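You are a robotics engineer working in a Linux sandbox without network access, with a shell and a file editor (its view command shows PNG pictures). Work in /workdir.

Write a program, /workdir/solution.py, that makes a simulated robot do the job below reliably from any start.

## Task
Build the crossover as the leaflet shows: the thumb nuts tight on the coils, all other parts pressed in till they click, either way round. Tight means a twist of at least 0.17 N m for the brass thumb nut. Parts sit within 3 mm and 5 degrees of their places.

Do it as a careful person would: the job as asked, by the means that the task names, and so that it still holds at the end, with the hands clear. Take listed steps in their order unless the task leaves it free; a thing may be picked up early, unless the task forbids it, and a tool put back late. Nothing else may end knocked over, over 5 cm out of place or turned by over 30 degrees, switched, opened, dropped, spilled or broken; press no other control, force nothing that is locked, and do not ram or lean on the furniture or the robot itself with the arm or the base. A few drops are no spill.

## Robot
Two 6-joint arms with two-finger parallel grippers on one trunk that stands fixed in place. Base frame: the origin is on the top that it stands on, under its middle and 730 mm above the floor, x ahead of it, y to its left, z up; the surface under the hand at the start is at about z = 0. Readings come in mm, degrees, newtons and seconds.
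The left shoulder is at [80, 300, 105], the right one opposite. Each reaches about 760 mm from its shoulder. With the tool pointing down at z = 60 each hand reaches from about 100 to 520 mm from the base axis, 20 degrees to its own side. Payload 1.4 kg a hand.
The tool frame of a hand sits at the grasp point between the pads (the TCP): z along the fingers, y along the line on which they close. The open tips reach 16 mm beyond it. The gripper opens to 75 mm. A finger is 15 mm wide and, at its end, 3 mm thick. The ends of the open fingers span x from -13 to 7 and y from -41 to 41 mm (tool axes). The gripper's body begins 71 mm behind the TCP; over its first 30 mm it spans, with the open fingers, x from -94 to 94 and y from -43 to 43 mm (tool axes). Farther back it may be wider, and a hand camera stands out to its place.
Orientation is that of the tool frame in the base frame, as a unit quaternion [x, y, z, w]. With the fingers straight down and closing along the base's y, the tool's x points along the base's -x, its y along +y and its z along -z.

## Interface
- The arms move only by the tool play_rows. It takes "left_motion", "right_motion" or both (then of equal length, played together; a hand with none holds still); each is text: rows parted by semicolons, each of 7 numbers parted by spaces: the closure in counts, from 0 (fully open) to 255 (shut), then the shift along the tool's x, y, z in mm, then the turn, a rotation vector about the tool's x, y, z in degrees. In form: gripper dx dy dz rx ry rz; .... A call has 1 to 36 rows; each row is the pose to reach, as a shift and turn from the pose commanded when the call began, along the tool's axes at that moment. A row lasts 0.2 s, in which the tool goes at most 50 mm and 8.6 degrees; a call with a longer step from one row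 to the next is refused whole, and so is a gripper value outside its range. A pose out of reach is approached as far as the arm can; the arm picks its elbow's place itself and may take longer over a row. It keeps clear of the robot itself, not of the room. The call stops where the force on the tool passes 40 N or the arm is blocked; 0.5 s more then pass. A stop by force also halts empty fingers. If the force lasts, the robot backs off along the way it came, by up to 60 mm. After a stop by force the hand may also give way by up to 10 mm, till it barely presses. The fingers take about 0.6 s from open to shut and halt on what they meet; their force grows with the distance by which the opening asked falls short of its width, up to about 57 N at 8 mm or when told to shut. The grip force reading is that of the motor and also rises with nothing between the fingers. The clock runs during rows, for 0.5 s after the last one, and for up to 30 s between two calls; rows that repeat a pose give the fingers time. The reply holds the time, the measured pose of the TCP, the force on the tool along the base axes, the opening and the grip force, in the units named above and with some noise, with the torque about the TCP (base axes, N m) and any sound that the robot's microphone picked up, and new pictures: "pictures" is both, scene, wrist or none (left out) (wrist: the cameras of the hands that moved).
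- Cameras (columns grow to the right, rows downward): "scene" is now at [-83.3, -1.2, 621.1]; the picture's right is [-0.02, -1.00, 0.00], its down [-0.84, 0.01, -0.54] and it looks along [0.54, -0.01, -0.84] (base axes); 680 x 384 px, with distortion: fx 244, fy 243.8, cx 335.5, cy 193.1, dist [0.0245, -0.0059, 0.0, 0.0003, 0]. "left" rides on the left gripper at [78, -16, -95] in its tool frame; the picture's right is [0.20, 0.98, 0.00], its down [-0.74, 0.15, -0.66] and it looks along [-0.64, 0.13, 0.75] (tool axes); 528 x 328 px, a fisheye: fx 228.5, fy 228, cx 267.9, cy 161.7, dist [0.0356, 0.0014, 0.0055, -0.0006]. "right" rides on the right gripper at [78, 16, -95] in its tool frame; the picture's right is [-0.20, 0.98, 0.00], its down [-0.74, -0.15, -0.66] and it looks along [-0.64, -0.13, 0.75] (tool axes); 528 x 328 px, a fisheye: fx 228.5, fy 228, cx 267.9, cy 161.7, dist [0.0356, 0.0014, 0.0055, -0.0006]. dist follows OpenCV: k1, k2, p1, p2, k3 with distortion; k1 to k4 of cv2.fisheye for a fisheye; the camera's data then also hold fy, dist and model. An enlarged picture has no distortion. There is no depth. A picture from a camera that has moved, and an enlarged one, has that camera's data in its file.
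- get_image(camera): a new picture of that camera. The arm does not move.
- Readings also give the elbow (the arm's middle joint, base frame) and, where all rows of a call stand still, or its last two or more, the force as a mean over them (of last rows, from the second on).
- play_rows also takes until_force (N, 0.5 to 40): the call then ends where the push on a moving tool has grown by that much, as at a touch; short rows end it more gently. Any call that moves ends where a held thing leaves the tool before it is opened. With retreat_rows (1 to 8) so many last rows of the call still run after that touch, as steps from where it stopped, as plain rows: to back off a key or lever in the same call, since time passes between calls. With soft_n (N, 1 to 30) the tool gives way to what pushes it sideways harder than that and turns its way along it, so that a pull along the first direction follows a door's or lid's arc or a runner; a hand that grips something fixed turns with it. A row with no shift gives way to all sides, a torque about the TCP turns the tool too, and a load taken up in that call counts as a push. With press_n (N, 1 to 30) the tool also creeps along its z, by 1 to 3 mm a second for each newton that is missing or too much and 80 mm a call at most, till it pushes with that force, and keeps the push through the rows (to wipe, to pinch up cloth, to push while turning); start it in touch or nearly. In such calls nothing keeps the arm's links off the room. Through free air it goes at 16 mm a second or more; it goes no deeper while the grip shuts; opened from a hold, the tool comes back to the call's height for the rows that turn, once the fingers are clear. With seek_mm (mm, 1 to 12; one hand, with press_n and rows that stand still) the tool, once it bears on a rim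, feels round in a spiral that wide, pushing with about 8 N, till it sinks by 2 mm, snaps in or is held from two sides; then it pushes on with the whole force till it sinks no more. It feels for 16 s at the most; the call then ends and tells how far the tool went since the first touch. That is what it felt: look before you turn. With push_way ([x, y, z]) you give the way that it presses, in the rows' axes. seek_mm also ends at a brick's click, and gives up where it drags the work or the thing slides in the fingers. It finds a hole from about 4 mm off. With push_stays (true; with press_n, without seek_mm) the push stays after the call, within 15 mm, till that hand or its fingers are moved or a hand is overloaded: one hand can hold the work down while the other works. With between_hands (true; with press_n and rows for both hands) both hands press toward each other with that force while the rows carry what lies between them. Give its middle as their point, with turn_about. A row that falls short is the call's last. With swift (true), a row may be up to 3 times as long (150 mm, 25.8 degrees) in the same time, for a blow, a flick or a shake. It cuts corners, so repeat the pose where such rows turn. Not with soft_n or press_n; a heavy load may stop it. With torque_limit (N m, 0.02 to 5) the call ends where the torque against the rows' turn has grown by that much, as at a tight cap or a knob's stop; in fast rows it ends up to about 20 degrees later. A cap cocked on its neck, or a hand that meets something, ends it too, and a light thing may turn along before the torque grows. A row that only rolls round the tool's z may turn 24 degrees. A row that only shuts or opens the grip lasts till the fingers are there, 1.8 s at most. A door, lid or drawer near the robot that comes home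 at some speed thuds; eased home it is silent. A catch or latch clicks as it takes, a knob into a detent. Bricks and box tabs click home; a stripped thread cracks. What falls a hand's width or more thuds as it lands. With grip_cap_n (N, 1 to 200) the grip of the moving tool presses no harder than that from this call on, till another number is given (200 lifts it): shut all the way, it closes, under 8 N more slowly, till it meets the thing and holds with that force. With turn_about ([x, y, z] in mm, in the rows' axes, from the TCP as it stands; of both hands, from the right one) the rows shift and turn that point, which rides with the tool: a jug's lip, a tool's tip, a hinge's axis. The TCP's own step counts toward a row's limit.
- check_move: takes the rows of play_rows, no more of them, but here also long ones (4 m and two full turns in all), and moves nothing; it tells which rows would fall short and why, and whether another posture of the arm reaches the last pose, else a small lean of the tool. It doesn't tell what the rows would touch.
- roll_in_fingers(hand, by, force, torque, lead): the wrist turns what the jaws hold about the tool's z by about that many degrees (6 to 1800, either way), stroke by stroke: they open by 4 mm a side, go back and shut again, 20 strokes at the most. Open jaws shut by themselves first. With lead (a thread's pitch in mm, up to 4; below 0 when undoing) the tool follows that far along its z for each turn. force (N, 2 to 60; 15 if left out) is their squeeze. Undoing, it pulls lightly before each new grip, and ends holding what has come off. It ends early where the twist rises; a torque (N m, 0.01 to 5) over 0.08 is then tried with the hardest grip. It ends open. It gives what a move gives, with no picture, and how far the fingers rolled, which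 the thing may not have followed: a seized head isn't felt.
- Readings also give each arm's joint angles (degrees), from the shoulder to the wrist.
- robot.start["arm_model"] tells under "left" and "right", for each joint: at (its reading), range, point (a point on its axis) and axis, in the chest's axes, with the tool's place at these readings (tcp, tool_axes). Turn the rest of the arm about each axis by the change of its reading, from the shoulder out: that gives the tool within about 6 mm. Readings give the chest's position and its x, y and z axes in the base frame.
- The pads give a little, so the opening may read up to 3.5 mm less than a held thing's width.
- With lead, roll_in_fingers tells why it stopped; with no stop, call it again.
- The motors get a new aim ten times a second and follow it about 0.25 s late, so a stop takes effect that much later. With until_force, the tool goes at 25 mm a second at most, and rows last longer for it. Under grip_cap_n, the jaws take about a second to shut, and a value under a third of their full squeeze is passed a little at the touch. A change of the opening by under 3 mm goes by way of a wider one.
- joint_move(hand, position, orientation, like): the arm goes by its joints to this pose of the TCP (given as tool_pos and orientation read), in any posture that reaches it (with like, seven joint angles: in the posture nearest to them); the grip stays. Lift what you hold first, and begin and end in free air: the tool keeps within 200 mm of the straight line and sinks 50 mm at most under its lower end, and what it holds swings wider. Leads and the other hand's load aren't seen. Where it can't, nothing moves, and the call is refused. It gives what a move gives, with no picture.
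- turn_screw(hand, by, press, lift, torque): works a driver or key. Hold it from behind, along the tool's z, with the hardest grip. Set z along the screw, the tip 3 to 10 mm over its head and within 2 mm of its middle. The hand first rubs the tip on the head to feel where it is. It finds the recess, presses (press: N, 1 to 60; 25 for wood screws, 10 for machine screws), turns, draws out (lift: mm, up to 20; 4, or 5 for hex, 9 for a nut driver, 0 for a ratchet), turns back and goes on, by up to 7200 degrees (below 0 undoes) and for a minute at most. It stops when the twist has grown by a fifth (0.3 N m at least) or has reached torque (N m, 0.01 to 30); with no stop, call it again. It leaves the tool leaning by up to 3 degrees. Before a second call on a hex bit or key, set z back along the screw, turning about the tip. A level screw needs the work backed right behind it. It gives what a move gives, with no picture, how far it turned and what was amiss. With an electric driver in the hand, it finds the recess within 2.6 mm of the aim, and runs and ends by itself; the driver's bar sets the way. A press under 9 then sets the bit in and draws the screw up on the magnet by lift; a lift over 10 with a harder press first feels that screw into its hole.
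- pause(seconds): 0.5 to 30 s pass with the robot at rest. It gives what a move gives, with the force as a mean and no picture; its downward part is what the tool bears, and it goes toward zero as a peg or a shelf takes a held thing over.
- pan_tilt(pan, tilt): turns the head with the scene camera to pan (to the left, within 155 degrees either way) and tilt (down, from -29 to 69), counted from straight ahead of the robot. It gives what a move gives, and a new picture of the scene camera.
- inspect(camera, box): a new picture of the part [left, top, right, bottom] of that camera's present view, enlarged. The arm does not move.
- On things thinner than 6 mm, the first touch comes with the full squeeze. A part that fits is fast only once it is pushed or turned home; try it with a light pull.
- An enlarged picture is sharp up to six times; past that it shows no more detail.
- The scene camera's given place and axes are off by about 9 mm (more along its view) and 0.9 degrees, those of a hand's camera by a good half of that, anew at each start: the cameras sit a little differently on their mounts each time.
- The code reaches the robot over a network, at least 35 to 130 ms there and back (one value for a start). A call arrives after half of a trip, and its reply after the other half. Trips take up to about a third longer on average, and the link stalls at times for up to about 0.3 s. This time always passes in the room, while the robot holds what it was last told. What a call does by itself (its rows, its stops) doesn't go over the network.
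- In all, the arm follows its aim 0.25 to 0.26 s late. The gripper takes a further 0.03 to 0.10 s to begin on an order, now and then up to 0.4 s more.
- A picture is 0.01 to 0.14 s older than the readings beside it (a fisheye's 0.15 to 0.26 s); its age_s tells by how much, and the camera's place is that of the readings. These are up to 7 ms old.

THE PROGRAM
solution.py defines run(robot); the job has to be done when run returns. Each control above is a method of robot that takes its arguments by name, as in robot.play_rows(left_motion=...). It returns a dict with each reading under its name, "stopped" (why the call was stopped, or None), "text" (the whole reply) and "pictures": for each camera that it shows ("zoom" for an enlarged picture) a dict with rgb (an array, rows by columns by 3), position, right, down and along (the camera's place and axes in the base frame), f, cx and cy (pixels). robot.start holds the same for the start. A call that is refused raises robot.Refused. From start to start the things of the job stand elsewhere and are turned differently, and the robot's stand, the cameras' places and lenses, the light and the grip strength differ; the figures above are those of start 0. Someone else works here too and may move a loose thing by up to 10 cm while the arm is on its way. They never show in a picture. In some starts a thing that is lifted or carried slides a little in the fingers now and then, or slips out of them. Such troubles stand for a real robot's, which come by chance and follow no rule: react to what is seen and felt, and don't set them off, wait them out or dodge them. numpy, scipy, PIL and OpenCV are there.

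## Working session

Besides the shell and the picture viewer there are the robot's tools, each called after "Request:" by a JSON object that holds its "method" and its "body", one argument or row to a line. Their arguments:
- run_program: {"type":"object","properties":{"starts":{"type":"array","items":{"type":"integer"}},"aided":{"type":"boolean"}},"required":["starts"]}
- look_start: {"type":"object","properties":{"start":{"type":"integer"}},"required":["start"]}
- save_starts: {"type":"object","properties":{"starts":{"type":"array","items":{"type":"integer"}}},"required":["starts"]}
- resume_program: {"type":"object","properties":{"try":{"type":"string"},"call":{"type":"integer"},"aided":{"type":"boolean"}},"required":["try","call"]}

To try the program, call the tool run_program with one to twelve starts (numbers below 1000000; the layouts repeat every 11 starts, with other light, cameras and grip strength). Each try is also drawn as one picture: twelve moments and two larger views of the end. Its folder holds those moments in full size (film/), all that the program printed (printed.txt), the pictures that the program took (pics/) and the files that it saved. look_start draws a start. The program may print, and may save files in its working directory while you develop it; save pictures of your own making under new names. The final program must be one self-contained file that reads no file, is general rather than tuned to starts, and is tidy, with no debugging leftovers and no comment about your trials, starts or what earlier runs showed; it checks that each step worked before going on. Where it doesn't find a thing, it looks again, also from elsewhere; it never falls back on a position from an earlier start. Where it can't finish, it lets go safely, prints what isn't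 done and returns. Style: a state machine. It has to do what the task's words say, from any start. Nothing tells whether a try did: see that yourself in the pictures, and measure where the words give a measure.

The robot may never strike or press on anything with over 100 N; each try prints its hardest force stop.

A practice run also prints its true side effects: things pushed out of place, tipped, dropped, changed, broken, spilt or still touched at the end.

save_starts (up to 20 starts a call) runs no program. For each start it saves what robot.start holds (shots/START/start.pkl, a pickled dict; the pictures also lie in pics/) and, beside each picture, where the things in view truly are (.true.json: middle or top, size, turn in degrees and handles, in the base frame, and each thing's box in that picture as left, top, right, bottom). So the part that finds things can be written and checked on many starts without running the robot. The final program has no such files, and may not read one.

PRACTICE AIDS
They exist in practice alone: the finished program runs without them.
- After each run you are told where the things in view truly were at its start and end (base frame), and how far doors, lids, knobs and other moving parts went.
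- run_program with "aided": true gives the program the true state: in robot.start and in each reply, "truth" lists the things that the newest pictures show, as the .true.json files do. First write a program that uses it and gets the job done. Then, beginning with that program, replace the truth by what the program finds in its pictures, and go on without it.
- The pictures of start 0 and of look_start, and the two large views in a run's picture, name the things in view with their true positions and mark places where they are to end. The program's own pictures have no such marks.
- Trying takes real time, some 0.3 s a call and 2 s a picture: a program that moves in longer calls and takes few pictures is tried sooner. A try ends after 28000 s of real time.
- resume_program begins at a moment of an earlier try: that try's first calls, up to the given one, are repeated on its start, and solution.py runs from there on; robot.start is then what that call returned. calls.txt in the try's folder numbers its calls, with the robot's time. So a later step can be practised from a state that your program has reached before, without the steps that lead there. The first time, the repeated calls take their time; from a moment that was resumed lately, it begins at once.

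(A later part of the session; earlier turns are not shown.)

```bash
cd /workdir && wc -l src/*.py && cat src/a_geometry.py src/b_solids.py src/c_things.py
```

```text
   187 src/a_geometry.py
   128 src/b_solids.py
   251 src/c_things.py
   242 src/d_vision.py
   218 src/e_finding.py
    90 src/f_room.py
   267 src/g_arm.py
   146 src/h_planner.py
    69 src/i_head.py
   635 src/j_job.py
  2233 total
import functools
import itertools
from collections import Counter
from dataclasses import dataclass

import cv2
import numpy as np
from numpy.linalg import inv as inverse
from scipy import ndimage
from scipy.optimize import least_squares
from scipy.spatial import ConvexHull
from scipy.spatial.transform import Rotation

# ----------------------------------------------------------------------------
# Geometry. Poses are 4 x 4 matrices; lengths are in mm, angles in degrees.
# ----------------------------------------------------------------------------

X, Y, Z = np.eye(3)
DOWN = np.diag([-1.0, 1.0, -1.0])
HANDS = ("left", "right")


def pose(rotation=None, position=(0, 0, 0)):
    matrix = np.eye(4)
    matrix[:3, 3] = position
    if rotation is not None:
        matrix[:3, :3] = rotation
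    return matrix


def shift(x=0.0, y=0.0, z=0.0):
    return pose(None, (x, y, z))


def turn(vector):
    """Rotation matrix of a rotation vector."""
    return cv2.Rodrigues(np.radians(np.asarray(vector, float)))[0]


def spin(x=0.0, y=0.0, z=0.0):
    return pose(turn((x, y, z)))


def turn_vector(rotation):
    return Rotation.from_matrix(rotation[..., :3, :3]).as_rotvec(degrees=True)


def step_of(matrix):
    """The shift and the turn of one pose or of a stack of them."""
    return np.concatenate([matrix[..., :3, 3], turn_vector(matrix)], -1)


def motion(step):
    """The pose of a shift step[:3] and a turn step[3:]."""
    return pose(turn(step[3:]), step[:3])


def apply(matrix, points):
    return np.asarray(points, float) @ matrix[:3, :3].T + matrix[:3, 3]


def norm(vector):
    return np.linalg.norm(vector, axis=-1)


def unit(vector):
    vector = np.asarray(vector, float)
    return vector / np.maximum(norm(vector), 1e-9)[..., None]


def angle_between(a, b):
    return float(np.degrees(np.arccos(np.clip(unit(a) @ unit(b), -1, 1))))


def wrap(angle, period=360.0):
    return (angle + period / 2) % period - period / 2


def align(a, b):
    """The smallest rotation that takes direction a to direction b."""
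    axis = np.cross(a, b)
    if norm(axis) < 1e-6:
        axis = np.cross(a, X if abs(a[0]) < 0.9 else Y)
    return turn(unit(axis) * angle_between(a, b))


def nudge(matrix, step, pivot):
    """The pose after a world shift step[:3] and a turn step[3:] about the pivot."""
    rotation = turn(step[3:])
    return pose(rotation, pivot + step[:3] - rotation @ pivot) @ matrix


def difference(a, b, pivot):
    """The step that nudges pose b into pose a."""
    delta = a @ inverse(b)
    return np.r_[apply(delta, pivot) - pivot, turn_vector(delta)]


def along_ray(matrix, eye, level):
    """A pose moved to a height along the line of sight."""
    ray = matrix[:3, 3] - eye
    return pose(matrix[:3, :3], eye + ray * (level - eye[2]) / ray[2])


def blend(a, b, share):
    return nudge(a, share * difference(b, a, a[:3, 3]), a[:3, 3])


class Kinematics:
    """Closed-form kinematics of one arm, taken from the robot's own arm model.

    The joints are swing, shoulder, elbow, wrist pitch, wrist yaw and roll.
    """

    JOINTS = [0, 1, 3, 4, 5, 6]

    def __init__(self, model, chest):
        self.at = np.array(model["at"])[self.JOINTS]
        self.low, self.high = np.array(model["range"])[self.JOINTS].T
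        self.points = apply(chest, np.array(model["point"])[self.JOINTS])
        self.axes = unit(np.array(model["axis"])[self.JOINTS] @ chest[:3, :3].T)
        tool_axes = Rotation.from_matrix(np.array(model["tool_axes"]).T).as_matrix()
        self.home = chest @ pose(tool_axes, model["tcp"])
        base, shoulder, elbow, pitch, yaw, roll = self.points
        wrist = roll + self.axes[5] * ((yaw - roll) @ self.axes[5])
        out = np.cross(self.axes[1], Z)
        self.base = np.r_[base[:2], shoulder[2]]
        self.shoulder_out = (shoulder - base) @ out
        links = np.array([elbow - shoulder, pitch - elbow, wrist - pitch])
        self.lengths = norm(links)
        self.wrist_in_tool = apply(inverse(self.home), wrist)
        self.signs = np.array([self.axes[0, 2], 1, 1, 1, -self.axes[4] @ out,
                               self.axes[5] @ self.home[:3, 2]]).round()
        self.zero = self.at - self.signs * self._angles(self.home[None])[0]
        self.twists = np.zeros((6, 4, 4))
        self.twists[:, :3, :3] = np.cross(np.eye(3), self.axes[:, None])
        self.twists[:, :3, 3] = np.cross(self.points, self.axes)

    def _angles(self, tools):
        rotation = tools[:, :3, :3]
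        wrist = rotation @ self.wrist_in_tool + tools[:, :3, 3] - self.base
        swing = np.arctan2(wrist[:, 1], wrist[:, 0])
        out = np.stack([np.cos(swing), np.sin(swing), 0 * swing], 1)
        side = np.cross(Z, out)
        along = rotation[:, :, 2]
        yaw = -np.arcsin(np.clip((along * side).sum(1), -1, 1))
        dip = np.arctan2(-along[:, 2], (along * out).sum(1))
        back = -np.sin(dip)[:, None] * out - np.cos(dip)[:, None] * Z
        roll = np.arctan2(-(rotation[:, :, 1] * back).sum(1), (rotation[:, :, 0] * back).sum(1))
        upper, fore, hand = self.lengths
        reach = norm(wrist[:, :2]) - self.shoulder_out - hand * np.cos(dip)
        rise = wrist[:, 2] + hand * np.sin(dip)
        cosine = (reach ** 2 + rise ** 2 - upper ** 2 - fore ** 2) / (2 * upper * fore)
        bend = np.arccos(np.where(np.abs(cosine) <= 1, cosine, np.nan))
        lift = np.arctan2(rise, reach) + np.arctan2(fore * np.sin(bend), upper + fore * np.cos(bend))
        return np.degrees(np.stack([swing, -lift, bend, dip + lift - bend, yaw, roll], 1))

    def solve(self, tools):
        """Joint angles for one tool pose or a stack of them; NaN where out of reach."""
        tools = np.asarray(tools)
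        joints = self.zero + self.signs * self._angles(tools.reshape(-1, 4, 4))
        return joints.reshape(*tools.shape[:-2], 6)

    def margin(self, joints):
        """Degrees left to the nearest joint limit."""
        room = np.minimum(joints - self.low, self.high - joints)
        room[..., 2] = np.minimum(room[..., 2], joints[..., 2] - 30)
        return np.nan_to_num(room.min(-1), nan=-90.0)

    def _links(self, joints):
        """How each link has moved from its place in the model."""
        angles = np.radians(joints - self.at)[..., None, None]
        links = np.eye(4) + np.sin(angles) * self.twists + (1 - np.cos(angles)) * (self.twists @ self.twists)
        for joint in range(1, 6):
            links[..., joint, :, :] = links[..., joint - 1, :, :] @ links[..., joint, :, :]
        return links

    def tool(self, joints):
        return self._links(joints)[..., -1, :, :] @ self.home

    def levers(self, joints, point):
        """How fast a point of the tool moves with each joint, in mm to the radian."""
        links = self._links(joints)
        place = links[..., -1:, :3, :] @ (self.home @ np.r_[point, 1])
        axes = (links[..., :3, :3] @ self.axes[..., None])[..., 0]
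        pivots = (links[..., :3, :3] @ self.points[..., None])[..., 0] + links[..., :3, 3]
        return np.cross(axes, place - pivots)


# ----------------------------------------------------------------------------
# Solids: what the things are made of, for predicting pictures and clearances.
# ----------------------------------------------------------------------------

class Hull:
    """The convex hull of some points."""

    def __init__(self, material, points):
        self.material = material
        self.points = np.array(points, float)
        self.planes = np.unique(ConvexHull(self.points).equations.round(5), axis=0)
        on = np.abs(self.points @ self.planes[:, :3].T + self.planes[:, 3]) < 0.02
        pairs = np.argwhere(np.triu(on.astype(int) @ on.T >= 2, 1))
        self.edges, self.sides = self.points[pairs], on[pairs].all(1)
        self.sharp = norm(self.sides @ self.planes[:, :3]) < 1.9
        self.centre = (self.points.min(0) + self.points.max(0)) / 2
        self.bound = norm(self.points - self.centre).max()

    def hit(self, eye, rays):
        """Distance along each ray to the surface, and the normal there."""
        slope = rays @ self.planes[:, :3].T
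        with np.errstate(divide="ignore", invalid="ignore"):
            reach = -(self.planes[:, :3] @ eye + self.planes[:, 3]) / slope
        entering = np.where(slope < 0, reach, -np.inf)
        near, far = entering.max(1), np.where(slope >= 0, reach, np.inf).min(1)
        return np.where((near <= far) & (near > 0), near, np.inf), self.planes[entering.argmax(1), :3]

    def outline(self, eye):
        facing = self.sides[:, self.planes @ np.r_[eye, 1] > 0].sum(1)
        return self.edges[(facing == 1) | (facing > 1) & self.sharp]

    def distance(self, points):
        return (points @ self.planes[:, :3].T + self.planes[:, 3]).max(-1)


class Drum:
    """An upright cylinder, a tube if it has a bore."""

    def __init__(self, material, radius, low, high, at=(0, 0), bore=0.0):
        self.material, self.radius, self.bore = material, radius, bore
        self.low, self.high = low, high
        self.centre = np.r_[at, (low + high) / 2]
        self.bound = np.hypot(radius, (high - low) / 2)
        self.points = np.vstack([self._rim(radius, z, 16)[:-1] for z in (low, high)])
        rims = [self._rim(r, z, int(np.clip(5 * r, 16, 120)))
                for r in filter(None, (radius, bore))
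                for z in ([high] if high - low < 0.3 else [low, high])]
        self.edges = np.concatenate([np.stack([rim[:-1], rim[1:]], 1) for rim in rims])

    def _rim(self, radius, z, count):
        angles = np.linspace(0, 2 * np.pi, count + 1)
        return np.c_[self.centre[:2] + radius * np.c_[np.cos(angles), np.sin(angles)], 0 * angles + z]

    def hit(self, eye, rays):
        start, flat = eye[:2] - self.centre[:2], rays[:, :2]
        square = np.maximum((flat ** 2).sum(1), 1e-12)
        closest = -(flat @ start) / square
        with np.errstate(divide="ignore", invalid="ignore"):
            outer, inner = (np.sqrt(closest ** 2 - (start @ start - r ** 2) / square)
                            for r in (self.radius, self.bore))
            ends = (np.array([[self.low], [self.high]]) - eye[2]) / rays[:, 2]
        near = np.maximum(closest - outer, ends.min(0))
        far = np.minimum(closest + outer, ends.max(0))
        in_bore = (np.abs(near - closest) < inner) & (self.bore > 0)
        near = np.where(in_bore, closest + inner, near)
        radial = np.c_[unit(start + np.nan_to_num(near)[:, None] * flat), 0 * near]
        normal = np.where((near == ends.min(0))[:, None], -np.sign(rays[:, 2:]) * Z,
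                          np.where(in_bore[:, None], -radial, radial))
        return np.where((near <= far) & (near > 0), near, np.inf), normal

    def outline(self, eye):
        away = eye[:2] - self.centre[:2]
        if norm(away) <= self.radius or self.high - self.low < 0.3:
            return self.edges
        angles = np.arctan2(away[1], away[0]) + np.array([-1, 1]) * np.arccos(self.radius / norm(away))
        sides = self.centre[:2] + self.radius * np.c_[np.cos(angles), np.sin(angles)]
        return np.concatenate([self.edges, [[[*side, self.low], [*side, self.high]] for side in sides]])

    def distance(self, points):
        offset = points - self.centre
        return np.maximum(norm(offset[..., :2]) - self.radius,
                          np.abs(offset[..., 2]) - (self.high - self.low) / 2)


def box(material, size, low, high, at=(0, 0), bevel=0.0):
    signs = np.array(list(itertools.product((-1, 1), repeat=3)))
    corners = signs[:, None] * (np.r_[size, high - low] / 2 - bevel * (1 - np.eye(3)))
    return Hull(material, np.unique(corners.reshape(-1, 3), axis=0) + np.r_[at, (low + high) / 2])


def barrel(material, radius, low, high, bevel):
    """An upright cylinder with bevelled rims."""
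    profile = (radius - bevel, low), (radius, low + bevel), (radius, high - bevel), (radius - bevel, high)
    return Hull(material, [(r * np.cos(a), r * np.sin(a), z)
                           for r, z in profile for a in np.radians(np.arange(0, 360, 12))])


@dataclass(eq=False)
class Body:
    """Solids at a pose."""
    solids: list
    pose: np.ndarray

    def distance(self, points):
        local = apply(inverse(self.pose), points)
        return np.min([solid.distance(local) for solid in self.solids], axis=0)


def cast(bodies, eye, rays):
    """What each ray meets first: depth, body number, material number and normal."""
    depth = np.full(len(rays), np.inf)
    owner, material = np.full((2, len(rays)), -1)
    normal = np.zeros((len(rays), 3))
    for number, body in enumerate(bodies):
        local_eye, local_rays = apply(inverse(body.pose), eye), rays @ body.pose[:3, :3]
        for solid in body.solids:
            way = solid.centre - local_eye
            chosen = np.flatnonzero((local_rays @ way) ** 2 >= way @ way - solid.bound ** 2)
            if len(chosen):
                reach, facing = solid.hit(local_eye, local_rays[chosen])
                nearer = reach < depth[chosen]
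                chosen = chosen[nearer]
                depth[chosen], owner[chosen] = reach[nearer], number
                material[chosen] = MATERIALS.index(solid.material)
                normal[chosen] = facing[nearer] @ body.pose[:3, :3].T
    return depth, owner, material, normal


# ----------------------------------------------------------------------------
# The kit. The board's frame lies in the middle of its top: x away from the
# robot, y to the left. A part's frame lies in its middle, z up.
# ----------------------------------------------------------------------------

PALETTE = {  # in shade, in plain light and in glare
    "mat": ((76, 79, 83), (113, 117, 125), (140, 145, 153)),
    "wood": ((72, 58, 45), (134, 113, 90), (225, 212, 195)),
    "board": ((20, 55, 34), (36, 80, 54), (70, 110, 85)),
    "trace": ((32, 80, 50), (52, 112, 72), (103, 150, 118)),
    "finger": ((32, 31, 31), (50, 49, 51), (79, 78, 77)),
    "bore": ((29, 18, 8), (62, 56, 46), (90, 84, 76)),
    "steel": ((70, 66, 60), (140, 141, 142), (229, 235, 245)),
    "brass": ((56, 44, 22), (120, 92, 40), (240, 211, 130)),
    "copper": ((68, 33, 13), (145, 75, 35), (255, 204, 152)),
    "white": ((98, 93, 87), (200, 195, 188), (232, 230, 226)),
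    "black": ((23, 22, 21), (42, 38, 34), (112, 110, 110)),
    "green": ((42, 78, 41), (71, 136, 75), (115, 190, 122)),
    "orange": ((131, 70, 32), (200, 104, 36), (250, 190, 150)),
    "yellow": ((100, 79, 20), (170, 138, 31), (248, 237, 169)),
    "blue": ((29, 49, 94), (46, 71, 128), (164, 182, 231)),
    "red": ((88, 27, 21), (135, 41, 37), (220, 154, 158)),
}
MATERIALS = list(PALETTE)
METALS = np.isin(MATERIALS, ("brass", "copper", "steel"))
MIRRORS = np.isin(MATERIALS, ("black", "steel"))  # they take on the tint of what is near


def colour_of(rgb):
    """Log brightness and two coordinates of hue, which count for more since shade leaves them alone."""
    basis = np.array([[1 / 3, 1 / 3, 1 / 3], [3 ** 0.5, 0, -3 ** 0.5], [-1, 2, -1]], np.float32)
    return np.log(np.asarray(rgb, np.float32) + 10) @ basis.T


SHADES = colour_of(list(PALETTE.values()))
COLOURS = SHADES[:, 1]

BOARD_SIZE, MAT_SIZE = (160, 310), (330, 740)
LEVELS = BOARD_TOP, MAT_TOP, TABLE_TOP = 0.0, -11.1, -22.1
WORK_LOW, WORK_HIGH = np.array([-290, -420]), np.array([290, 400])
TABLE_SIDES = (-420, 384)
STUDS = {"large coil": (40, 85), "medium coil": (40, 8), "small coil": (40, -60)}
COILS = {"large coil": (29, 30), "medium coil": (24, 26), "small coil": (19, 22)}
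RINGS = {"yellow": (-37, 95), "blue": (-37, 47), "red": (-37, 3), "black": (-37, -36)}
CANS = {"yellow": (17, 45), "blue": (14.5, 40), "red": (12, 35), "black": (10.5, 30)}
CLIPS = [(-40, -72), (-40, -105)]
TERMINALS = [(0, 139), (0, -139)]
FUSE_HOLDER = (48, -112)
STUD_END, RING_HEIGHT, WALL_HEIGHT = 11.0, 8.0, 6.0


def board_solids():
    solids = [box("board", BOARD_SIZE, -1.6, 0), box("wood", BOARD_SIZE, MAT_TOP, -1.6)]
    solids += [box("trace", (4.8, 240), 0, 0.03, (x, 0)) for x in (1.7, -68.2)]
    solids += [Drum("steel", 2.7, 0, 0.8, (72 * a, 147 * b)) for a in (-1, 1) for b in (-1, 1)]
    for name, (x, y) in STUDS.items():
        radius, height = COILS[name]
        solids += [Drum("brass", 3.1, height, height + STUD_END, (x, y)),
                   Drum("board", 3.0, 0, height, (x, y)),
                   Drum("white", radius + 1.5, 0, 0.06, (x - 0.25, y), radius - 0.2),
                   box("trace", (36, 4.8), 0, 0.03, (21, y))]
    for colour, (x, y) in RINGS.items():
        radius = CANS[colour][0] + 0.35
        solids += [Drum("white", radius + 4, 0, RING_HEIGHT, (x, y), radius),
                   Drum(colour, radius, 0, 0.1, (x, y)), box("trace", (70, 4.8), 0, 0.03, (-33, y))]
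    for (x, y), side in itertools.product(CLIPS, (-1, 1)):
        solids += [box("brass", (30, 2.4), 0, WALL_HEIGHT, (x, y + 7.65 * side)),
                   box("brass", (2.4, 8), 0, WALL_HEIGHT, (x + 25.6 * side, y))]
    sockets = [(*at, 36.9, 16.9) for at in TERMINALS] + [(*FUSE_HOLDER, 10.9, 28.9)]
    for (x, y, length, width), side in itertools.product(sockets, (-1, 1)):
        solids += [box("black", (length + 4, 2), 0, WALL_HEIGHT, (x, y + side * (width / 2 + 1))),
                   box("black", (2, width), 0, WALL_HEIGHT, (x + side * (length / 2 + 1), y))]
    return solids


def mat_solids():
    """The mat on its panel, with the cradle that holds the board."""
    length, width = np.array(MAT_SIZE) / 2

    def outline(inset, heights):
        corner = [(20 * np.cos(a) - 20 - inset, 20 * np.sin(a) - 20 - inset) for a in np.radians([0, 45, 90])]
        return [(a * (length + x), b * (width + y), z)
                for x, y in corner for a in (-1, 1) for b in (-1, 1) for z in heights]

    solids = [Hull("mat", outline(1.5, (MAT_TOP - 1, MAT_TOP))), Hull("wood", outline(0, (TABLE_TOP, MAT_TOP - 0.5)))]
    for side in (-1, 1):
        solids += [box("black", (6, 124), MAT_TOP, MAT_TOP + 8, (84 * side, 0)),
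                   box("black", (64, 6), MAT_TOP, MAT_TOP + 8, (0, 159 * side))]
    return solids


def table_solids():
    """The table over a dark floor."""
    right, left = TABLE_SIDES
    return [box("wood", (1200, left - right), TABLE_TOP - 20, TABLE_TOP, (100, (left + right) / 2)),
            box("black", (20000, 20000), -760, -750)]


def leaflet_solids():
    """A slanted card with its props. Its frame lies in the middle of its foot."""
    return [Hull("white", [(x, y, z) for y in (-211, 211) for x, z in ((0, 0), (0, 8), (146, 264), (146, 0))])]


def coil_solids(radius, height):
    top = height / 2
    return [Drum("white", radius, top - 1.5, top, bore=3.5), Drum("white", radius, -top, 1.5 - top, bore=3.5),
            Drum("copper", radius - 1.4, 1.5 - top, top - 1.5), Drum("bore", 3.5, 0.1 - top, top - 0.1)]


def nut_solids():
    return [Drum("brass", 12.15, -1.4, 9.1, bore=3.3), Drum("brass", 6.3, -6.8, -1.4),
            Drum("brass", 8.85, -9.5, -6.8, bore=3.3), Drum("bore", 3.3, -9.4, 9.0)]


def can_solids(colour, radius, height):
    top = height / 2
    return [barrel(colour, radius + 0.35, -top, top - 0.35, 0.55), Drum("steel", 0.47 * radius, top + 0.1, top + 0.2)]


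def resistor_solids():
    return [box("white", (38.6, 12), -8.5, 8.5, bevel=1.1),
            *(box("steel", (4.7, 12), -8.5, 8.5, (x, 0), 1.0) for x in (-21.65, 21.65))]


def terminal_solids():
    return [box("green", (36, 16), -10, 10, bevel=1.0),
            *(Drum("steel", 2.5, 10, 11.3, (x, 0)) for x in (-13.5, -4.5, 4.5, 13.5))]


def fuse_solids():
    return [box("orange", (27.4, 9.4), -5.1, 11, bevel=0.95), box("steel", (28, 10), -11, -5.1, bevel=0.9)]


@dataclass(eq=False)
class Kind:
    """A kind of part. A reversible one may go in upside down; handle is the height at which it is held."""
    name: str
    size: tuple
    solids: list
    reversible: bool = False
    handle: float = 0.0

    def __post_init__(self):
        self.round = self.size[0] == self.size[1]
        self.spins = np.array([spin(z=angle) for angle in range(0, 360, 15 if self.round else 180)])
        self.symmetries = np.concatenate([self.spins, self.spins @ spin(x=180)][:1 + self.reversible])
        self.points = np.vstack([solid.points for solid in self.solids])
        self.bound = norm(self.points).max()
        self.colours = sorted({MATERIALS.index(solid.material) for solid in self.solids
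                               if solid.material not in ("steel", "bore")})

    def rests(self, step):
        """The orientations in which it can lie on level ground, the upright ones first."""
        bases = [(np.eye(4), True), (spin(x=90), False)]
        bases += [] if self.reversible else [(spin(x=180), True)]
        bases += [] if self.round else [(spin(y=90), False)]
        for base, axis_up in bases:
            period = step if axis_up and self.round else 180 if axis_up or self.reversible else 360
            for angle in range(0, period, step):
                yield spin(z=angle) @ base

    def tilt(self, orientation):
        """How far it is from upright."""
        tilt = angle_between(orientation[:3, 2], Z)
        return min(tilt, 180 - tilt) if self.reversible else tilt

    def twin(self, matrix, model):
        """Of the poses that look the same, the one nearest to a model."""
        if self.reversible and matrix[:3, 2] @ model[:3, 2] < 0:
            matrix = matrix @ spin(x=180)
        relative = matrix[:3, :3].T @ model[:3, :3]
        angle = np.degrees(np.arctan2(relative[1, 0] - relative[0, 1], relative[0, 0] + relative[1, 1]))
        return matrix @ spin(z=angle if self.round else 180 * round(angle / 180))

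    def below(self, orientation):
        """How far it reaches below its middle."""
        return -(self.points @ orientation[2, :3]).min()

    def levelled(self, matrix, ground):
        """The pose that it falls into on level ground."""
        axes = np.vstack([matrix[:3, :3].T, -matrix[:3, :3].T])
        up = axes[axes[:, 2].argmax()]
        if self.round and abs(matrix[2, 2]) < 0.7:
            up = unit(Z - matrix[2, 2] * matrix[:3, 2])
        rotation = align(up, Z) @ matrix[:3, :3]
        return pose(rotation, (*matrix[:2, 3], ground + self.below(rotation)))


@dataclass(eq=False)
class Place:
    """Where a part is to end, and how far it slides in to get there."""
    kind: Kind
    at: tuple
    floor: float
    depth: float
    fixing: str
    heading: float = 0.0

    @property
    def pose(self):
        return shift(*self.at, self.floor + self.kind.size[2] / 2) @ spin(z=self.heading)

    @property
    def hover(self):
        """How far above its place a part is carried."""
        return self.depth + 14

    @property
    def push(self):
        """The force in newtons with which a part may land on the rim without turning in the fingers."""
        return min(160 / self.kind.size[0], 7) if self.fixing == "click" else 1.5


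def kit_places():
    """The places in the leaflet's order."""
    nut = Kind("thumb nut", (25, 25, 19), nut_solids(), handle=4.0)
    resistor = Kind("resistor", (48, 12, 17), resistor_solids(), reversible=True)
    terminal = Kind("terminal block", (36, 16, 20), terminal_solids())
    fuse = Kind("fuse", (28, 10, 22), fuse_solids())
    places = [Place(Kind(name, (2 * radius, 2 * radius, height), coil_solids(radius, height), True),
                    STUDS[name], 0, height + STUD_END, "loose") for name, (radius, height) in COILS.items()]
    places += [Place(nut, STUDS[name], height, STUD_END, "thread") for name, (_, height) in COILS.items()]
    places += [Place(resistor, at, 0, WALL_HEIGHT, "click") for at in CLIPS]
    places += [Place(terminal, at, 0, WALL_HEIGHT, "click") for at in TERMINALS]
    places += [Place(fuse, FUSE_HOLDER, 0, WALL_HEIGHT, "click", 90)]
    for colour, (radius, height) in reversed(CANS.items()):
        can = Kind(f"{colour} capacitor", (2 * radius, 2 * radius, height), can_solids(colour, radius, height))
        places.append(Place(can, RINGS[colour], 0, RING_HEIGHT, "click"))
    return places


def ground_level(point):
    """Height of the board, the mat or the table under a point."""
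    for size, level in ((BOARD_SIZE, BOARD_TOP), (MAT_SIZE, MAT_TOP)):
        if (np.abs(point[:2]) < np.array(size) / 2).all():
            return level
    return TABLE_TOP


def uphill(point, radius):
    """The way towards a step in the ground near a point; zero if there is none."""
    ways = [turn((0, 0, angle)) @ X for angle in range(0, 360, 30)]
    rise = sum(ground_level(point + radius * way) * way for way in ways)
    return unit(rise) if norm(rise) > 1 else np.zeros(3)


BOARD, MAT, TABLE, LEAFLET = board_solids(), mat_solids(), table_solids(), leaflet_solids()
GROUND, PLACES = MAT + TABLE, kit_places()
KINDS = list(dict.fromkeys(place.kind for place in PLACES))
```

```bash
cd /workdir && cat src/d_vision.py src/e_finding.py
```

```text
# ----------------------------------------------------------------------------
# Pictures, and fitting a body's pose to the edges in them.
# ----------------------------------------------------------------------------

def camera_pose(picture):
    axes = np.array([picture["right"], picture["down"], picture["along"]]).T
    return pose(Rotation.from_matrix(axes).as_matrix(), picture["position"])


def pixel_grid(low, high, step):
    return np.stack(np.meshgrid(np.arange(low[0], high[0], step), np.arange(low[1], high[1], step)), -1)


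def mosaic(tiles):
    """One picture made of overlapping enlargements from the same camera."""
    f = np.mean([tile["f"] for tile in tiles])
    corners = np.array([(np.array([(0, 0), tile["rgb"].shape[1::-1]]) - (tile["cx"], tile["cy"])) * f / tile["f"]
                        for tile in tiles])
    low = corners.min((0, 1))
    width, height = (corners.max((0, 1)) - low - 1).astype(int)
    total = np.zeros((height, width, 4), np.float32)
    for tile, corner in zip(tiles, corners[:, 0]):
        inset = [np.minimum(np.arange(size), np.arange(size)[::-1]) for size in tile["rgb"].shape[:2]]
        weight = np.minimum(np.minimum.outer(*inset), 12)[..., None] ** 2
        layer = np.dstack([tile["rgb"] * weight, weight]).astype(np.float32)
        total += cv2.warpAffine(layer, np.c_[np.eye(2) * f / tile["f"], corner - low], (width, height))
    rgb = (total[..., :3] / np.maximum(total[..., 3:], 1e-6)).astype(np.uint8)
    return dict(tiles[0], rgb=rgb, f=f, cx=-low[0], cy=-low[1])


class View:
    """An undistorted picture with its camera's pose."""

    def __init__(self, picture, camera, light=0.0):
        self.pose = camera
        self.f, self.middle = picture["f"], np.array([picture["cx"], picture["cy"]])
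        self.rgb = np.asarray(picture["rgb"])
        self.size = np.array(self.rgb.shape[1::-1])
        self.colours = colour_of(self.rgb)
        self.light = light  # the camera's brightness and colour cast
        self.backdrops = {}  # for a material of the ground, a coarse picture of its colour
        self._blurred = {}

    @property
    def eye(self):
        return self.pose[:3, 3]

    def project(self, points):
        local = apply(inverse(self.pose), points)
        return self.middle + self.f * local[..., :2] / np.maximum(local[..., 2:], 1.0)

    def rays(self, pixels):
        flat = (np.asarray(pixels) - self.middle) / self.f
        return unit(np.concatenate([flat, np.ones_like(flat[..., :1])], -1)) @ self.pose[:3, :3].T

    def scale(self, point):
        """Pixels to the mm at a point."""
        return self.f / norm(point - self.eye)

    def slide(self, matrix, pixels, level=None):
        """The pose moved by so many pixels, to a given height or at its present one."""
        ray = self.rays(self.project(matrix[:3, 3]) + pixels)
        level = matrix[2, 3] if level is None else level
        return pose(matrix[:3, :3], self.eye + ray * (level - self.eye[2]) / ray[2])

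    def inside(self, pixels, border=2):
        return ((pixels >= border) & (pixels <= self.size - 1 - border)).all(-1)

    def sample(self, pixels, blur):
        blur = round(blur * 4) / 4
        if blur not in self._blurred:
            self._blurred[blur] = cv2.GaussianBlur(self.colours, (0, 0), blur)
        return cv2.remap(self._blurred[blur], pixels.astype(np.float32), None, cv2.INTER_LINEAR,
                         borderMode=cv2.BORDER_REPLICATE) - self.light

    def colours_of(self, materials, pixels):
        """The colours that materials should have at these pixels."""
        colours = COLOURS[materials]
        for material, backdrop in self.backdrops.items():
            columns, rows = (pixels * backdrop.shape[1::-1] / self.size).astype(int).T
            colours = np.where((materials == material)[..., None], backdrop[rows, columns], colours)
        return colours

    def glare(self, pixels):
        """How much level faces glare at these pixels, from 0 to 1, judged by how the wood pales."""
        wood = MATERIALS.index("wood")
        _, plain, glaring = SHADES[wood, :, 1]
        return np.clip((plain - self.colours_of(np.full(len(pixels), wood), pixels)[:, 1]) / (plain - glaring), 0, 1)

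    def light_on_mat(self, bodies):
        """The camera's brightness and colour cast, as the mat shows them."""
        grid = pixel_grid((0, 0), self.size, 8)
        mat = MATERIALS.index("mat")
        shows = cast(bodies, self.eye, self.rays(grid).reshape(-1, 3))[2] == mat
        return self.light + np.median(self.sample(grid, 1.0).reshape(-1, 3)[shows], axis=0) - COLOURS[mat]


@dataclass
class Edges:
    """Points on a body's visible edges, with the steps of hue and brightness expected across each."""
    points: np.ndarray
    pixels: np.ndarray
    normals: np.ndarray
    hues: np.ndarray
    lights: np.ndarray

    @property
    def sure(self):
        """Which of them must show in any light."""
        return np.hypot(norm(self.hues), np.clip(0, *self.lights.T)) > 0.2


def visible_edges(view, body, others, spacing):
    eye = apply(inverse(body.pose), view.eye)
    segments = np.concatenate([solid.outline(eye) for solid in body.solids])
    along = segments[:, 1] - segments[:, 0]
    ends = view.project(apply(body.pose, segments))
    lengths = np.minimum(norm(ends[:, 1] - ends[:, 0]), 2000)
    total = np.cumsum(lengths)
    marks = np.arange(spacing / 2, total[-1], spacing)
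    index = np.searchsorted(total, marks)
    points = segments[index, 1] - along[index] * ((total[index] - marks) / lengths[index])[:, None]
    pixels = view.project(apply(body.pose, points))
    seen = view.inside(pixels, 4)
    points, pixels, index = points[seen], pixels[seen], index[seen]
    tangent = unit(view.project(apply(body.pose, points + 0.1 * unit(along[index]))) - pixels)
    normals = np.c_[tangent[:, 1], -tangent[:, 0]]
    rays = view.rays(np.vstack([pixels - 0.25 * normals, pixels + 0.25 * normals]))
    depth, owner, material, facing = (a.reshape(2, len(points), *a.shape[1:])
                                      for a in cast([body, *others], view.eye, rays))
    distance = norm(points - eye)
    slack = 0.3 + distance / view.f
    visible = (((owner == 0) & (np.abs(depth - distance) < 4 * slack)).any(0)
               & (depth > distance - 4 * slack).all(0) & (material >= 0).all(0))
    crease = ((facing[0] * facing[1]).sum(1) < 0.8) & (material[0] != MATERIALS.index("finger"))
    keep = visible & ((material[0] != material[1]) | crease)
    shade = view.colours_of(material[:, keep], pixels[keep])
    glaring = view.glare(pixels[keep]) * (facing[:, keep, 2] > 0.9) * (owner[:, keep] == 0)
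    shade += glaring[..., None] * (SHADES[material[:, keep], 2] - shade)
    shade[..., 0] += 0.45 * (facing[:, keep, 2] - 1)
    steps = shade[1] - shade[0]
    doubt = np.where(METALS[material[:, keep]].any(0), 0.6, 0.3)
    return Edges(points[keep], pixels[keep], normals[keep], steps[:, 1:],
                 steps[:, :1] + doubt[:, None] * (-1, 1))


def edge_strength(change, edges):
    """How well changes of colour match the expected steps."""
    light, hue = change[..., 0], change[..., 1:]
    expected = np.clip(1.4 * light, edges.lights[:, :1], edges.lights[:, 1:])
    size = np.sqrt((edges.hues ** 2).sum(1)[:, None] + expected ** 2) + 1e-6
    match = np.maximum((hue @ edges.hues[:, :, None])[..., 0] + light * expected, 0) / size
    return match * match * match / (np.einsum("...i,...i", change, change) + 1e-9) / np.maximum(size, 0.6)


def edge_profiles(view, edges, step, count=12):
    """Edge strength at offsets along each edge's normal."""
    offsets = step * np.arange(-count - 1, count + 2)
    line = view.sample(edges.pixels[:, None] + offsets[:, None] * edges.normals[:, None], 0.3 + 0.5 * step)
    return offsets[1:-1], edge_strength(line[:, 2:] - line[:, :-2], edges)


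def best_shift(view, edges, reach, step):
    """The shift of the whole outline in the picture that meets most edges, and how well."""
    grid = step * np.arange(-int(reach / step), int(reach / step) + 1)
    shifts = np.stack(np.meshgrid(grid, grid), -1).reshape(-1, 2)
    moved = edges.pixels[:, None] + shifts
    across = step * edges.normals[:, None]
    blur = 0.3 + 0.5 * step
    change = view.sample(moved + across, blur) - view.sample(moved - across, blur)
    merit = (np.minimum(edge_strength(change, edges), 0.5) - 0.12).sum(0)
    return shifts[merit.argmax()], merit.max()


def information(shift_spread, turn_spread, axes=np.eye(3), about=np.zeros(3)):
    """Weight matrix of a pose known to these spreads along and about the axes, at a point off its origin."""
    local = np.block([[axes.T, axes.T @ np.radians(np.cross(np.eye(3), about)).T], [np.zeros((3, 3)), axes.T]])
    local /= np.r_[np.ones(3) * shift_spread, np.ones(3) * turn_spread][:, None]
    return local.T @ local


@dataclass
class Fit:
    pose: np.ndarray
    support: float
    weight: np.ndarray
    evidence: float


def fit_pose(view, body, others, prior, steps, spacing=5.0, expected=None):
    """Move the body until its edges lie on those of the picture.

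    prior weighs the departure from the expected pose, by default the first one.
    steps are the pixel sizes of the search, from coarse to fine.
    """
    now = body.pose
    expected = now if expected is None else expected
    result = Fit(now, 0.0, np.zeros((6, 6)), 0.0)
    for step in steps:
        edges = visible_edges(view, Body(body.solids, now), others, spacing)
        if len(edges.points) < 12:
            return Fit(now, 0.0, np.zeros((6, 6)), 0.0)
        offsets, strength = edge_profiles(view, edges, step)
        peak = (strength[:, 1:-1] >= strength[:, :-2]) & (strength[:, 1:-1] > strength[:, 2:])
        curve = np.minimum(strength[:, :-2] - 2 * strength[:, 1:-1] + strength[:, 2:], -1e-6)
        places = offsets[1:-1] + step * np.clip((strength[:, :-2] - strength[:, 2:]) / (2 * curve), -0.5, 0.5)
        merit = peak * np.minimum(strength[:, 1:-1], 0.6) ** 2
        for spread in step * np.array([5, 4, 3, 2.2, 1.6, 1.2]):
            points, pivot = apply(now, edges.points), now[:3, 3]
            pixels = view.project(points)
            gaps = places - ((pixels - edges.pixels) * edges.normals).sum(1)[:, None]
            share = merit * np.exp(-0.5 * (gaps / spread) ** 2)
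            share /= share.sum(1, keepdims=True) + 0.006
            trust = share.sum(1)
            local = apply(inverse(view.pose), points)
            gradient = np.c_[edges.normals, -(edges.normals * local[:, :2]).sum(1) / local[:, 2]]
            gradient = (gradient * view.f / local[:, 2:]) @ view.pose[:3, :3].T
            jacobian = np.c_[gradient, np.radians(np.cross(points - pivot, gradient))]
            scale = min(1.0, 60 / len(points)) / (0.5 * spread) ** 2
            weight = scale * (jacobian.T * trust) @ jacobian
            pull = scale * jacobian.T @ (share * gaps).sum(1) + prior @ difference(expected, now, pivot)
            now = nudge(now, np.linalg.solve(weight + prior, pull), pivot)
        sure = edges.sure
        result = Fit(now, trust[sure].sum() / max(sure.sum(), 10), weight,
                     (trust - 0.5) @ np.where(sure, 1, 0.6) * spacing)
    return result


def search_pose(view, guesses, solids, others, reach, step, spacing=9.0):
    """Of some guessed poses, each shifted by up to so many pixels, the one that meets most edges."""
    best, found = -np.inf, guesses[0]
    for guess in guesses:
        edges = visible_edges(view, Body(solids, guess), others, spacing)
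        if len(edges.points) >= 12:
            pixels, merit = best_shift(view, edges, reach, step)
            if merit > best:
                anchor = apply(guess, edges.points.mean(0))
                moved = view.eye + view.rays(view.project(anchor) + pixels) * norm(anchor - view.eye)
                best, found = merit, shift(*(moved - anchor)) @ guess
    return found


# ----------------------------------------------------------------------------
# Finding parts: colours tell where to look, outlines what lies there and how.
# ----------------------------------------------------------------------------

class Part(Body):
    """A part at a pose, with measures of how well a picture bears that out."""

    def __init__(self, kind, matrix, score=0.0, support=0.0, colour=0.0):
        super().__init__(kind.solids, matrix)
        self.kind, self.score, self.support, self.colour = kind, score, support, colour

    @property
    def position(self):
        return self.pose[:3, 3]

    @property
    def quality(self):
        return self.support + 0.5 * self.colour

    @property
    def convincing(self):
        return self.support > 0.42 and self.colour > 0.1


def likelihoods(colours):
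    """How likely each material is to show each of these colours, anywhere between shade and glare."""
    shade, plain, glare = SHADES.swapaxes(0, 1)
    looks = np.concatenate([np.linspace(shade, plain, 5), np.linspace(plain, glare, 5)[1:]])
    total = np.zeros((len(colours), len(MATERIALS)))
    for look in looks:
        paling = look * (0, 0.14, 0.14)
        spreads = np.c_[np.full(len(look), 0.2), np.where(MIRRORS, 0.24, 0.13), 0.05 + 0.04 * norm(look[:, 1:])]
        spreads = spreads[:, :, None] ** 2 * np.eye(3) + paling[:, :, None] * paling[:, None]
        roots = np.linalg.cholesky(np.linalg.inv(spreads))
        gaps = (colours - look[:, None]) @ roots.astype(np.float32)
        total += np.exp(-0.5 * np.einsum("mni,mni->nm", gaps, gaps)) / np.sqrt(np.linalg.det(2 * np.pi * spreads))
    return total / len(looks)


def backdrop(colours, mask, usual, spread):
    """The colour that prevails among the masked cells round each cell of a picture."""
    weights = mask.astype(np.float32)
    for _ in range(4):
        total = cv2.GaussianBlur(np.dstack([colours * weights[..., None], weights]), (0, 0), spread)
        local = (total[..., :3] + 1e-3 * usual) / (total[..., 3:] + 1e-3)
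        weights = mask / (1 + ((colours - local) ** 2).sum(-1) / 0.15 ** 2) ** 2
    return local


def near(view, bodies, point, radius):
    """The bodies, cut down to the solids that can show around a point."""
    way = unit(point - view.eye)
    spread = radius / norm(point - view.eye)
    chosen = []
    for body in bodies:
        ways = apply(body.pose, [solid.centre for solid in body.solids]) - view.eye
        bounds = np.array([solid.bound for solid in body.solids])
        keep = norm(np.cross(ways, way)) < bounds + spread * (norm(ways) + bounds)
        if keep.any():
            chosen.append(Body(list(itertools.compress(body.solids, keep)), body.pose))
    return chosen


class Finder:
    """Looks for loose parts in one view, given the bodies that are known to be there.

    doubt is how far the ground may lie above or below its expected height.
    """

    def __init__(self, view, known, around, doubt):
        self.view, self.known, self.doubt = view, list(known), doubt
        self.cell = 2.0 * view.scale(around)
        self.grid = pixel_grid((0, 0), view.size, self.cell)
        rays = view.rays(self.grid).reshape(-1, 3)
        expected = cast(self.known, view.eye, rays)[2]
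        colours = view.sample(self.grid, 0.3 * self.cell)
        for material in map(MATERIALS.index, ("mat", "wood", "board")):
            mask = (expected == material).reshape(self.grid.shape[:2])
            view.backdrops[material] = backdrop(colours, mask, COLOURS[material], 11)
        likeness, ground = self.weigh(colours.reshape(-1, 3), self.grid.reshape(-1, 2), expected)
        likeness[:, :MATERIALS.index("brass")] = 0
        likeness /= (likeness.sum(1) + 2 * ground)[:, None]
        likeness[np.arange(len(expected)), expected] = 0
        self.likeness = likeness.reshape(*self.grid.shape[:2], -1).astype(np.float32)

    def weigh(self, colours, pixels, behind):
        """How likely the colours at some pixels are on each material, and on what is known to be there."""
        materials = likelihoods(colours)
        gaps = (colours - self.view.colours_of(behind, pixels)) / (0.11, 0.06, 0.04)
        plain = 150 * np.exp(-0.5 * (gaps ** 2).sum(1)) * np.isin(behind, list(self.view.backdrops))
        return materials, plain + 0.2 * materials[np.arange(len(behind)), behind] + 0.02

    def spots(self, kind):
        """Points on the table at which the kind's colours gather, the strongest first."""
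        size = min(kind.size) / 2.0
        likeness = self.likeness[..., kind.colours].sum(-1)
        heap = cv2.GaussianBlur(likeness, (0, 0), 0.4 * size) - cv2.GaussianBlur(likeness, (0, 0), 0.6 * kind.bound)
        peaks = (heap == ndimage.maximum_filter(heap, int(kind.bound * 0.8) | 1)) & (heap > 0.08)
        rays = self.view.rays(self.grid[peaks][np.argsort(-heap[peaks])])
        rays = rays[rays[:, 2] < -0.15]
        points = self.view.eye + rays * ((MAT_TOP + kind.size[2] / 2 - self.view.eye[2]) / rays[:, 2:])
        return points[((points[:, :2] > WORK_LOW) & (points[:, :2] < WORK_HIGH)).all(1)]

    def find_all(self, kinds):
        """A part for each entry of a list of kinds, as far as they show; the clear cases are settled first."""
        found = []
        for least, tries in ((1.0, 1), (0.8, 8)):
            missing = Counter(kinds) - Counter(part.kind for part in found)
            for kind in sorted(missing, key=lambda kind: -np.prod(kind.size)):
                found += self.find(kind, missing[kind], self.spots(kind)[:missing[kind] + tries], least)
        return found

    def find(self, kind, count, spots, least=0.8):
        """Up to so many parts of a kind."""
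        found = []
        for spot in spots:
            if sum(part.quality > 1.05 for part in found) >= count:
                break
            if all(norm((spot - part.position)[:2]) > 0.7 * kind.bound for part in found):
                part = self.recognise(kind, spot)
                if part and part.convincing and part.quality > least and all(
                        other.distance(part.position) > 2 for other in self.known + found if isinstance(other, Part)):
                    found.append(part)
        found = sorted(found, key=lambda part: -part.score)[:count]
        for part in found:
            self.claim(part)
        return found

    def claim(self, part):
        """Count the part as known from now on."""
        self.known.append(part)
        rays = self.view.rays(self.grid).reshape(-1, 3)
        covered = (cast([part], self.view.eye, rays)[1] == 0).reshape(self.grid.shape[:2])
        self.likeness[ndimage.binary_dilation(covered)] = 0

    def recognise(self, kind, spot):
        """The pose that best explains the picture around a spot."""
        view, scale = self.view, self.view.scale(spot)
        others = near(view, self.known, spot, 2 * kind.bound)
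        rests = list(kind.rests(20))
        rise = uphill(spot, kind.bound + 14)
        if rise.any():
            rests += [spin(*(lean * np.cross(rise, Z))) @ rest
                      for rest in rests if kind.tilt(rest) < 1 for lean in (12, 24)]
        guesses = []
        for rest in rests:
            guess = self.lay(kind, pose(rest[:3, :3], spot), 0)
            edges = visible_edges(view, Body(kind.solids, guess), others, 0.16 * kind.bound * scale)
            if len(edges.points) >= 10:
                pixels, merit = best_shift(view, edges, 0.36 * kind.bound * scale, 0.07 * kind.bound * scale)
                guesses.append((merit, self.lay(kind, guess, pixels)))
        tried = []
        for _, guess in sorted(guesses, key=lambda guess: -guess[0]):
            ups = [kind.twin(other, guess)[:3, 2] for other in tried]
            if len(tried) < 5 and all(angle_between(up, guess[:3, 2]) > (8 if abs(up[2]) > 0.5 else 50) for up in ups):
                tried.append(guess)
        parts = [part for guess in tried for part in self.refine(kind, guess, others)]
        return max(parts, key=lambda part: part.score * (1.05 if kind.tilt(part.pose) < 30 else 1.0), default=None)

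    def lay(self, kind, matrix, pixels):
        """The pose moved by so many pixels and put down on the ground there."""
        leaning = 5 < kind.tilt(matrix) < 45
        for level in LEVELS:
            laid = self.view.slide(matrix, pixels, level + kind.below(matrix))
            lowest = apply(laid, kind.points[(kind.points @ laid[2, :3]).argmin()])
            if ground_level(lowest if leaning else laid[:3, 3]) >= level:
                break
        return laid

    def settle(self, kind, matrix, others):
        """The pose moved along the line of sight to the nearest touch with the ground."""
        ray = unit(matrix[:3, 3] - self.view.eye)
        moves = np.arange(-20, 20.1, 0.25)
        points = apply(matrix, kind.points) + moves[:, None, None] * ray
        gaps = np.min([body.distance(points).min(1) for body in others], axis=0)
        touches = moves[:-1][(gaps[:-1] > 0) & (gaps[1:] <= 0)]
        return shift(*(ray * min(touches, key=abs, default=0))) @ matrix

    def refine(self, kind, guess, others):
        """Fits of a part as it would lie flat on each level of the ground or, where that is uneven, lean."""
        view, scale = self.view, self.view.scale(guess[:3, 3])
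        steps, spacing = np.maximum(scale * np.array([0.9, 0.55, 0.3]), 0.8), 0.08 * kind.bound * scale

        def fit(start, sway, steps):
            prior = information((8, 8, self.doubt), (sway, sway, 20))
            return fit_pose(view, Body(kind.solids, start), others, prior, steps, spacing)

        parts, flat = [], np.abs(guess[2, :3]).max() > 0.999
        for level in LEVELS if flat else ():
            laid = view.slide(guess, 0, level + kind.below(guess))
            if level in (ground_level(laid[:3, 3] + 3 * way) for way in (X, -X, Y, -Y)):
                parts.append(self.judge(kind, fit(laid, 0.1, steps), others))
                parts[-1].score *= 1.06
        if not parts or uphill(guess[:3, 3], kind.bound + 3).any() or ground_level(guess[:3, 3]) == BOARD_TOP:
            leaning = self.settle(kind, fit(guess, 8, steps[:2]).pose, others)
            parts.append(self.judge(kind, fit(leaning, 8, steps[1:]), others))
        return parts

    def judge(self, kind, fit, others):
        """Weigh the colours that a fitted part covers and the edges that it meets."""
        view, scale = self.view, self.view.scale(fit.pose[:3, 3])
        corners = view.project(apply(fit.pose, kind.points))
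        step = 0.06 * kind.bound * scale
        grid = pixel_grid(corners.min(0), corners.max(0), step).reshape(-1, 2)
        grid = grid[view.inside(grid)]
        rays = view.rays(grid)
        depth, _, material, _ = cast([Body(kind.solids, fit.pose)], view.eye, rays)
        behind, _, ground, _ = cast(others, view.eye, rays)
        seen = (depth < behind + 3) & (material >= 0)
        coloured = np.isin(material[seen], kind.colours)
        if coloured.sum() < 20:
            return Part(kind, fit.pose)
        own, other = self.weigh(view.sample(grid[seen][None], 0.3 * step)[0], grid[seen], ground[seen])
        agreement = np.clip(np.log(own[np.arange(len(own)), material[seen]] / other + 1e-9) / 2.5, -1, 1)
        score = agreement.sum() * (step / scale) ** 2 + 6 * fit.evidence / scale
        return Part(kind, fit.pose, score, fit.support, agreement[coloured].mean())
```

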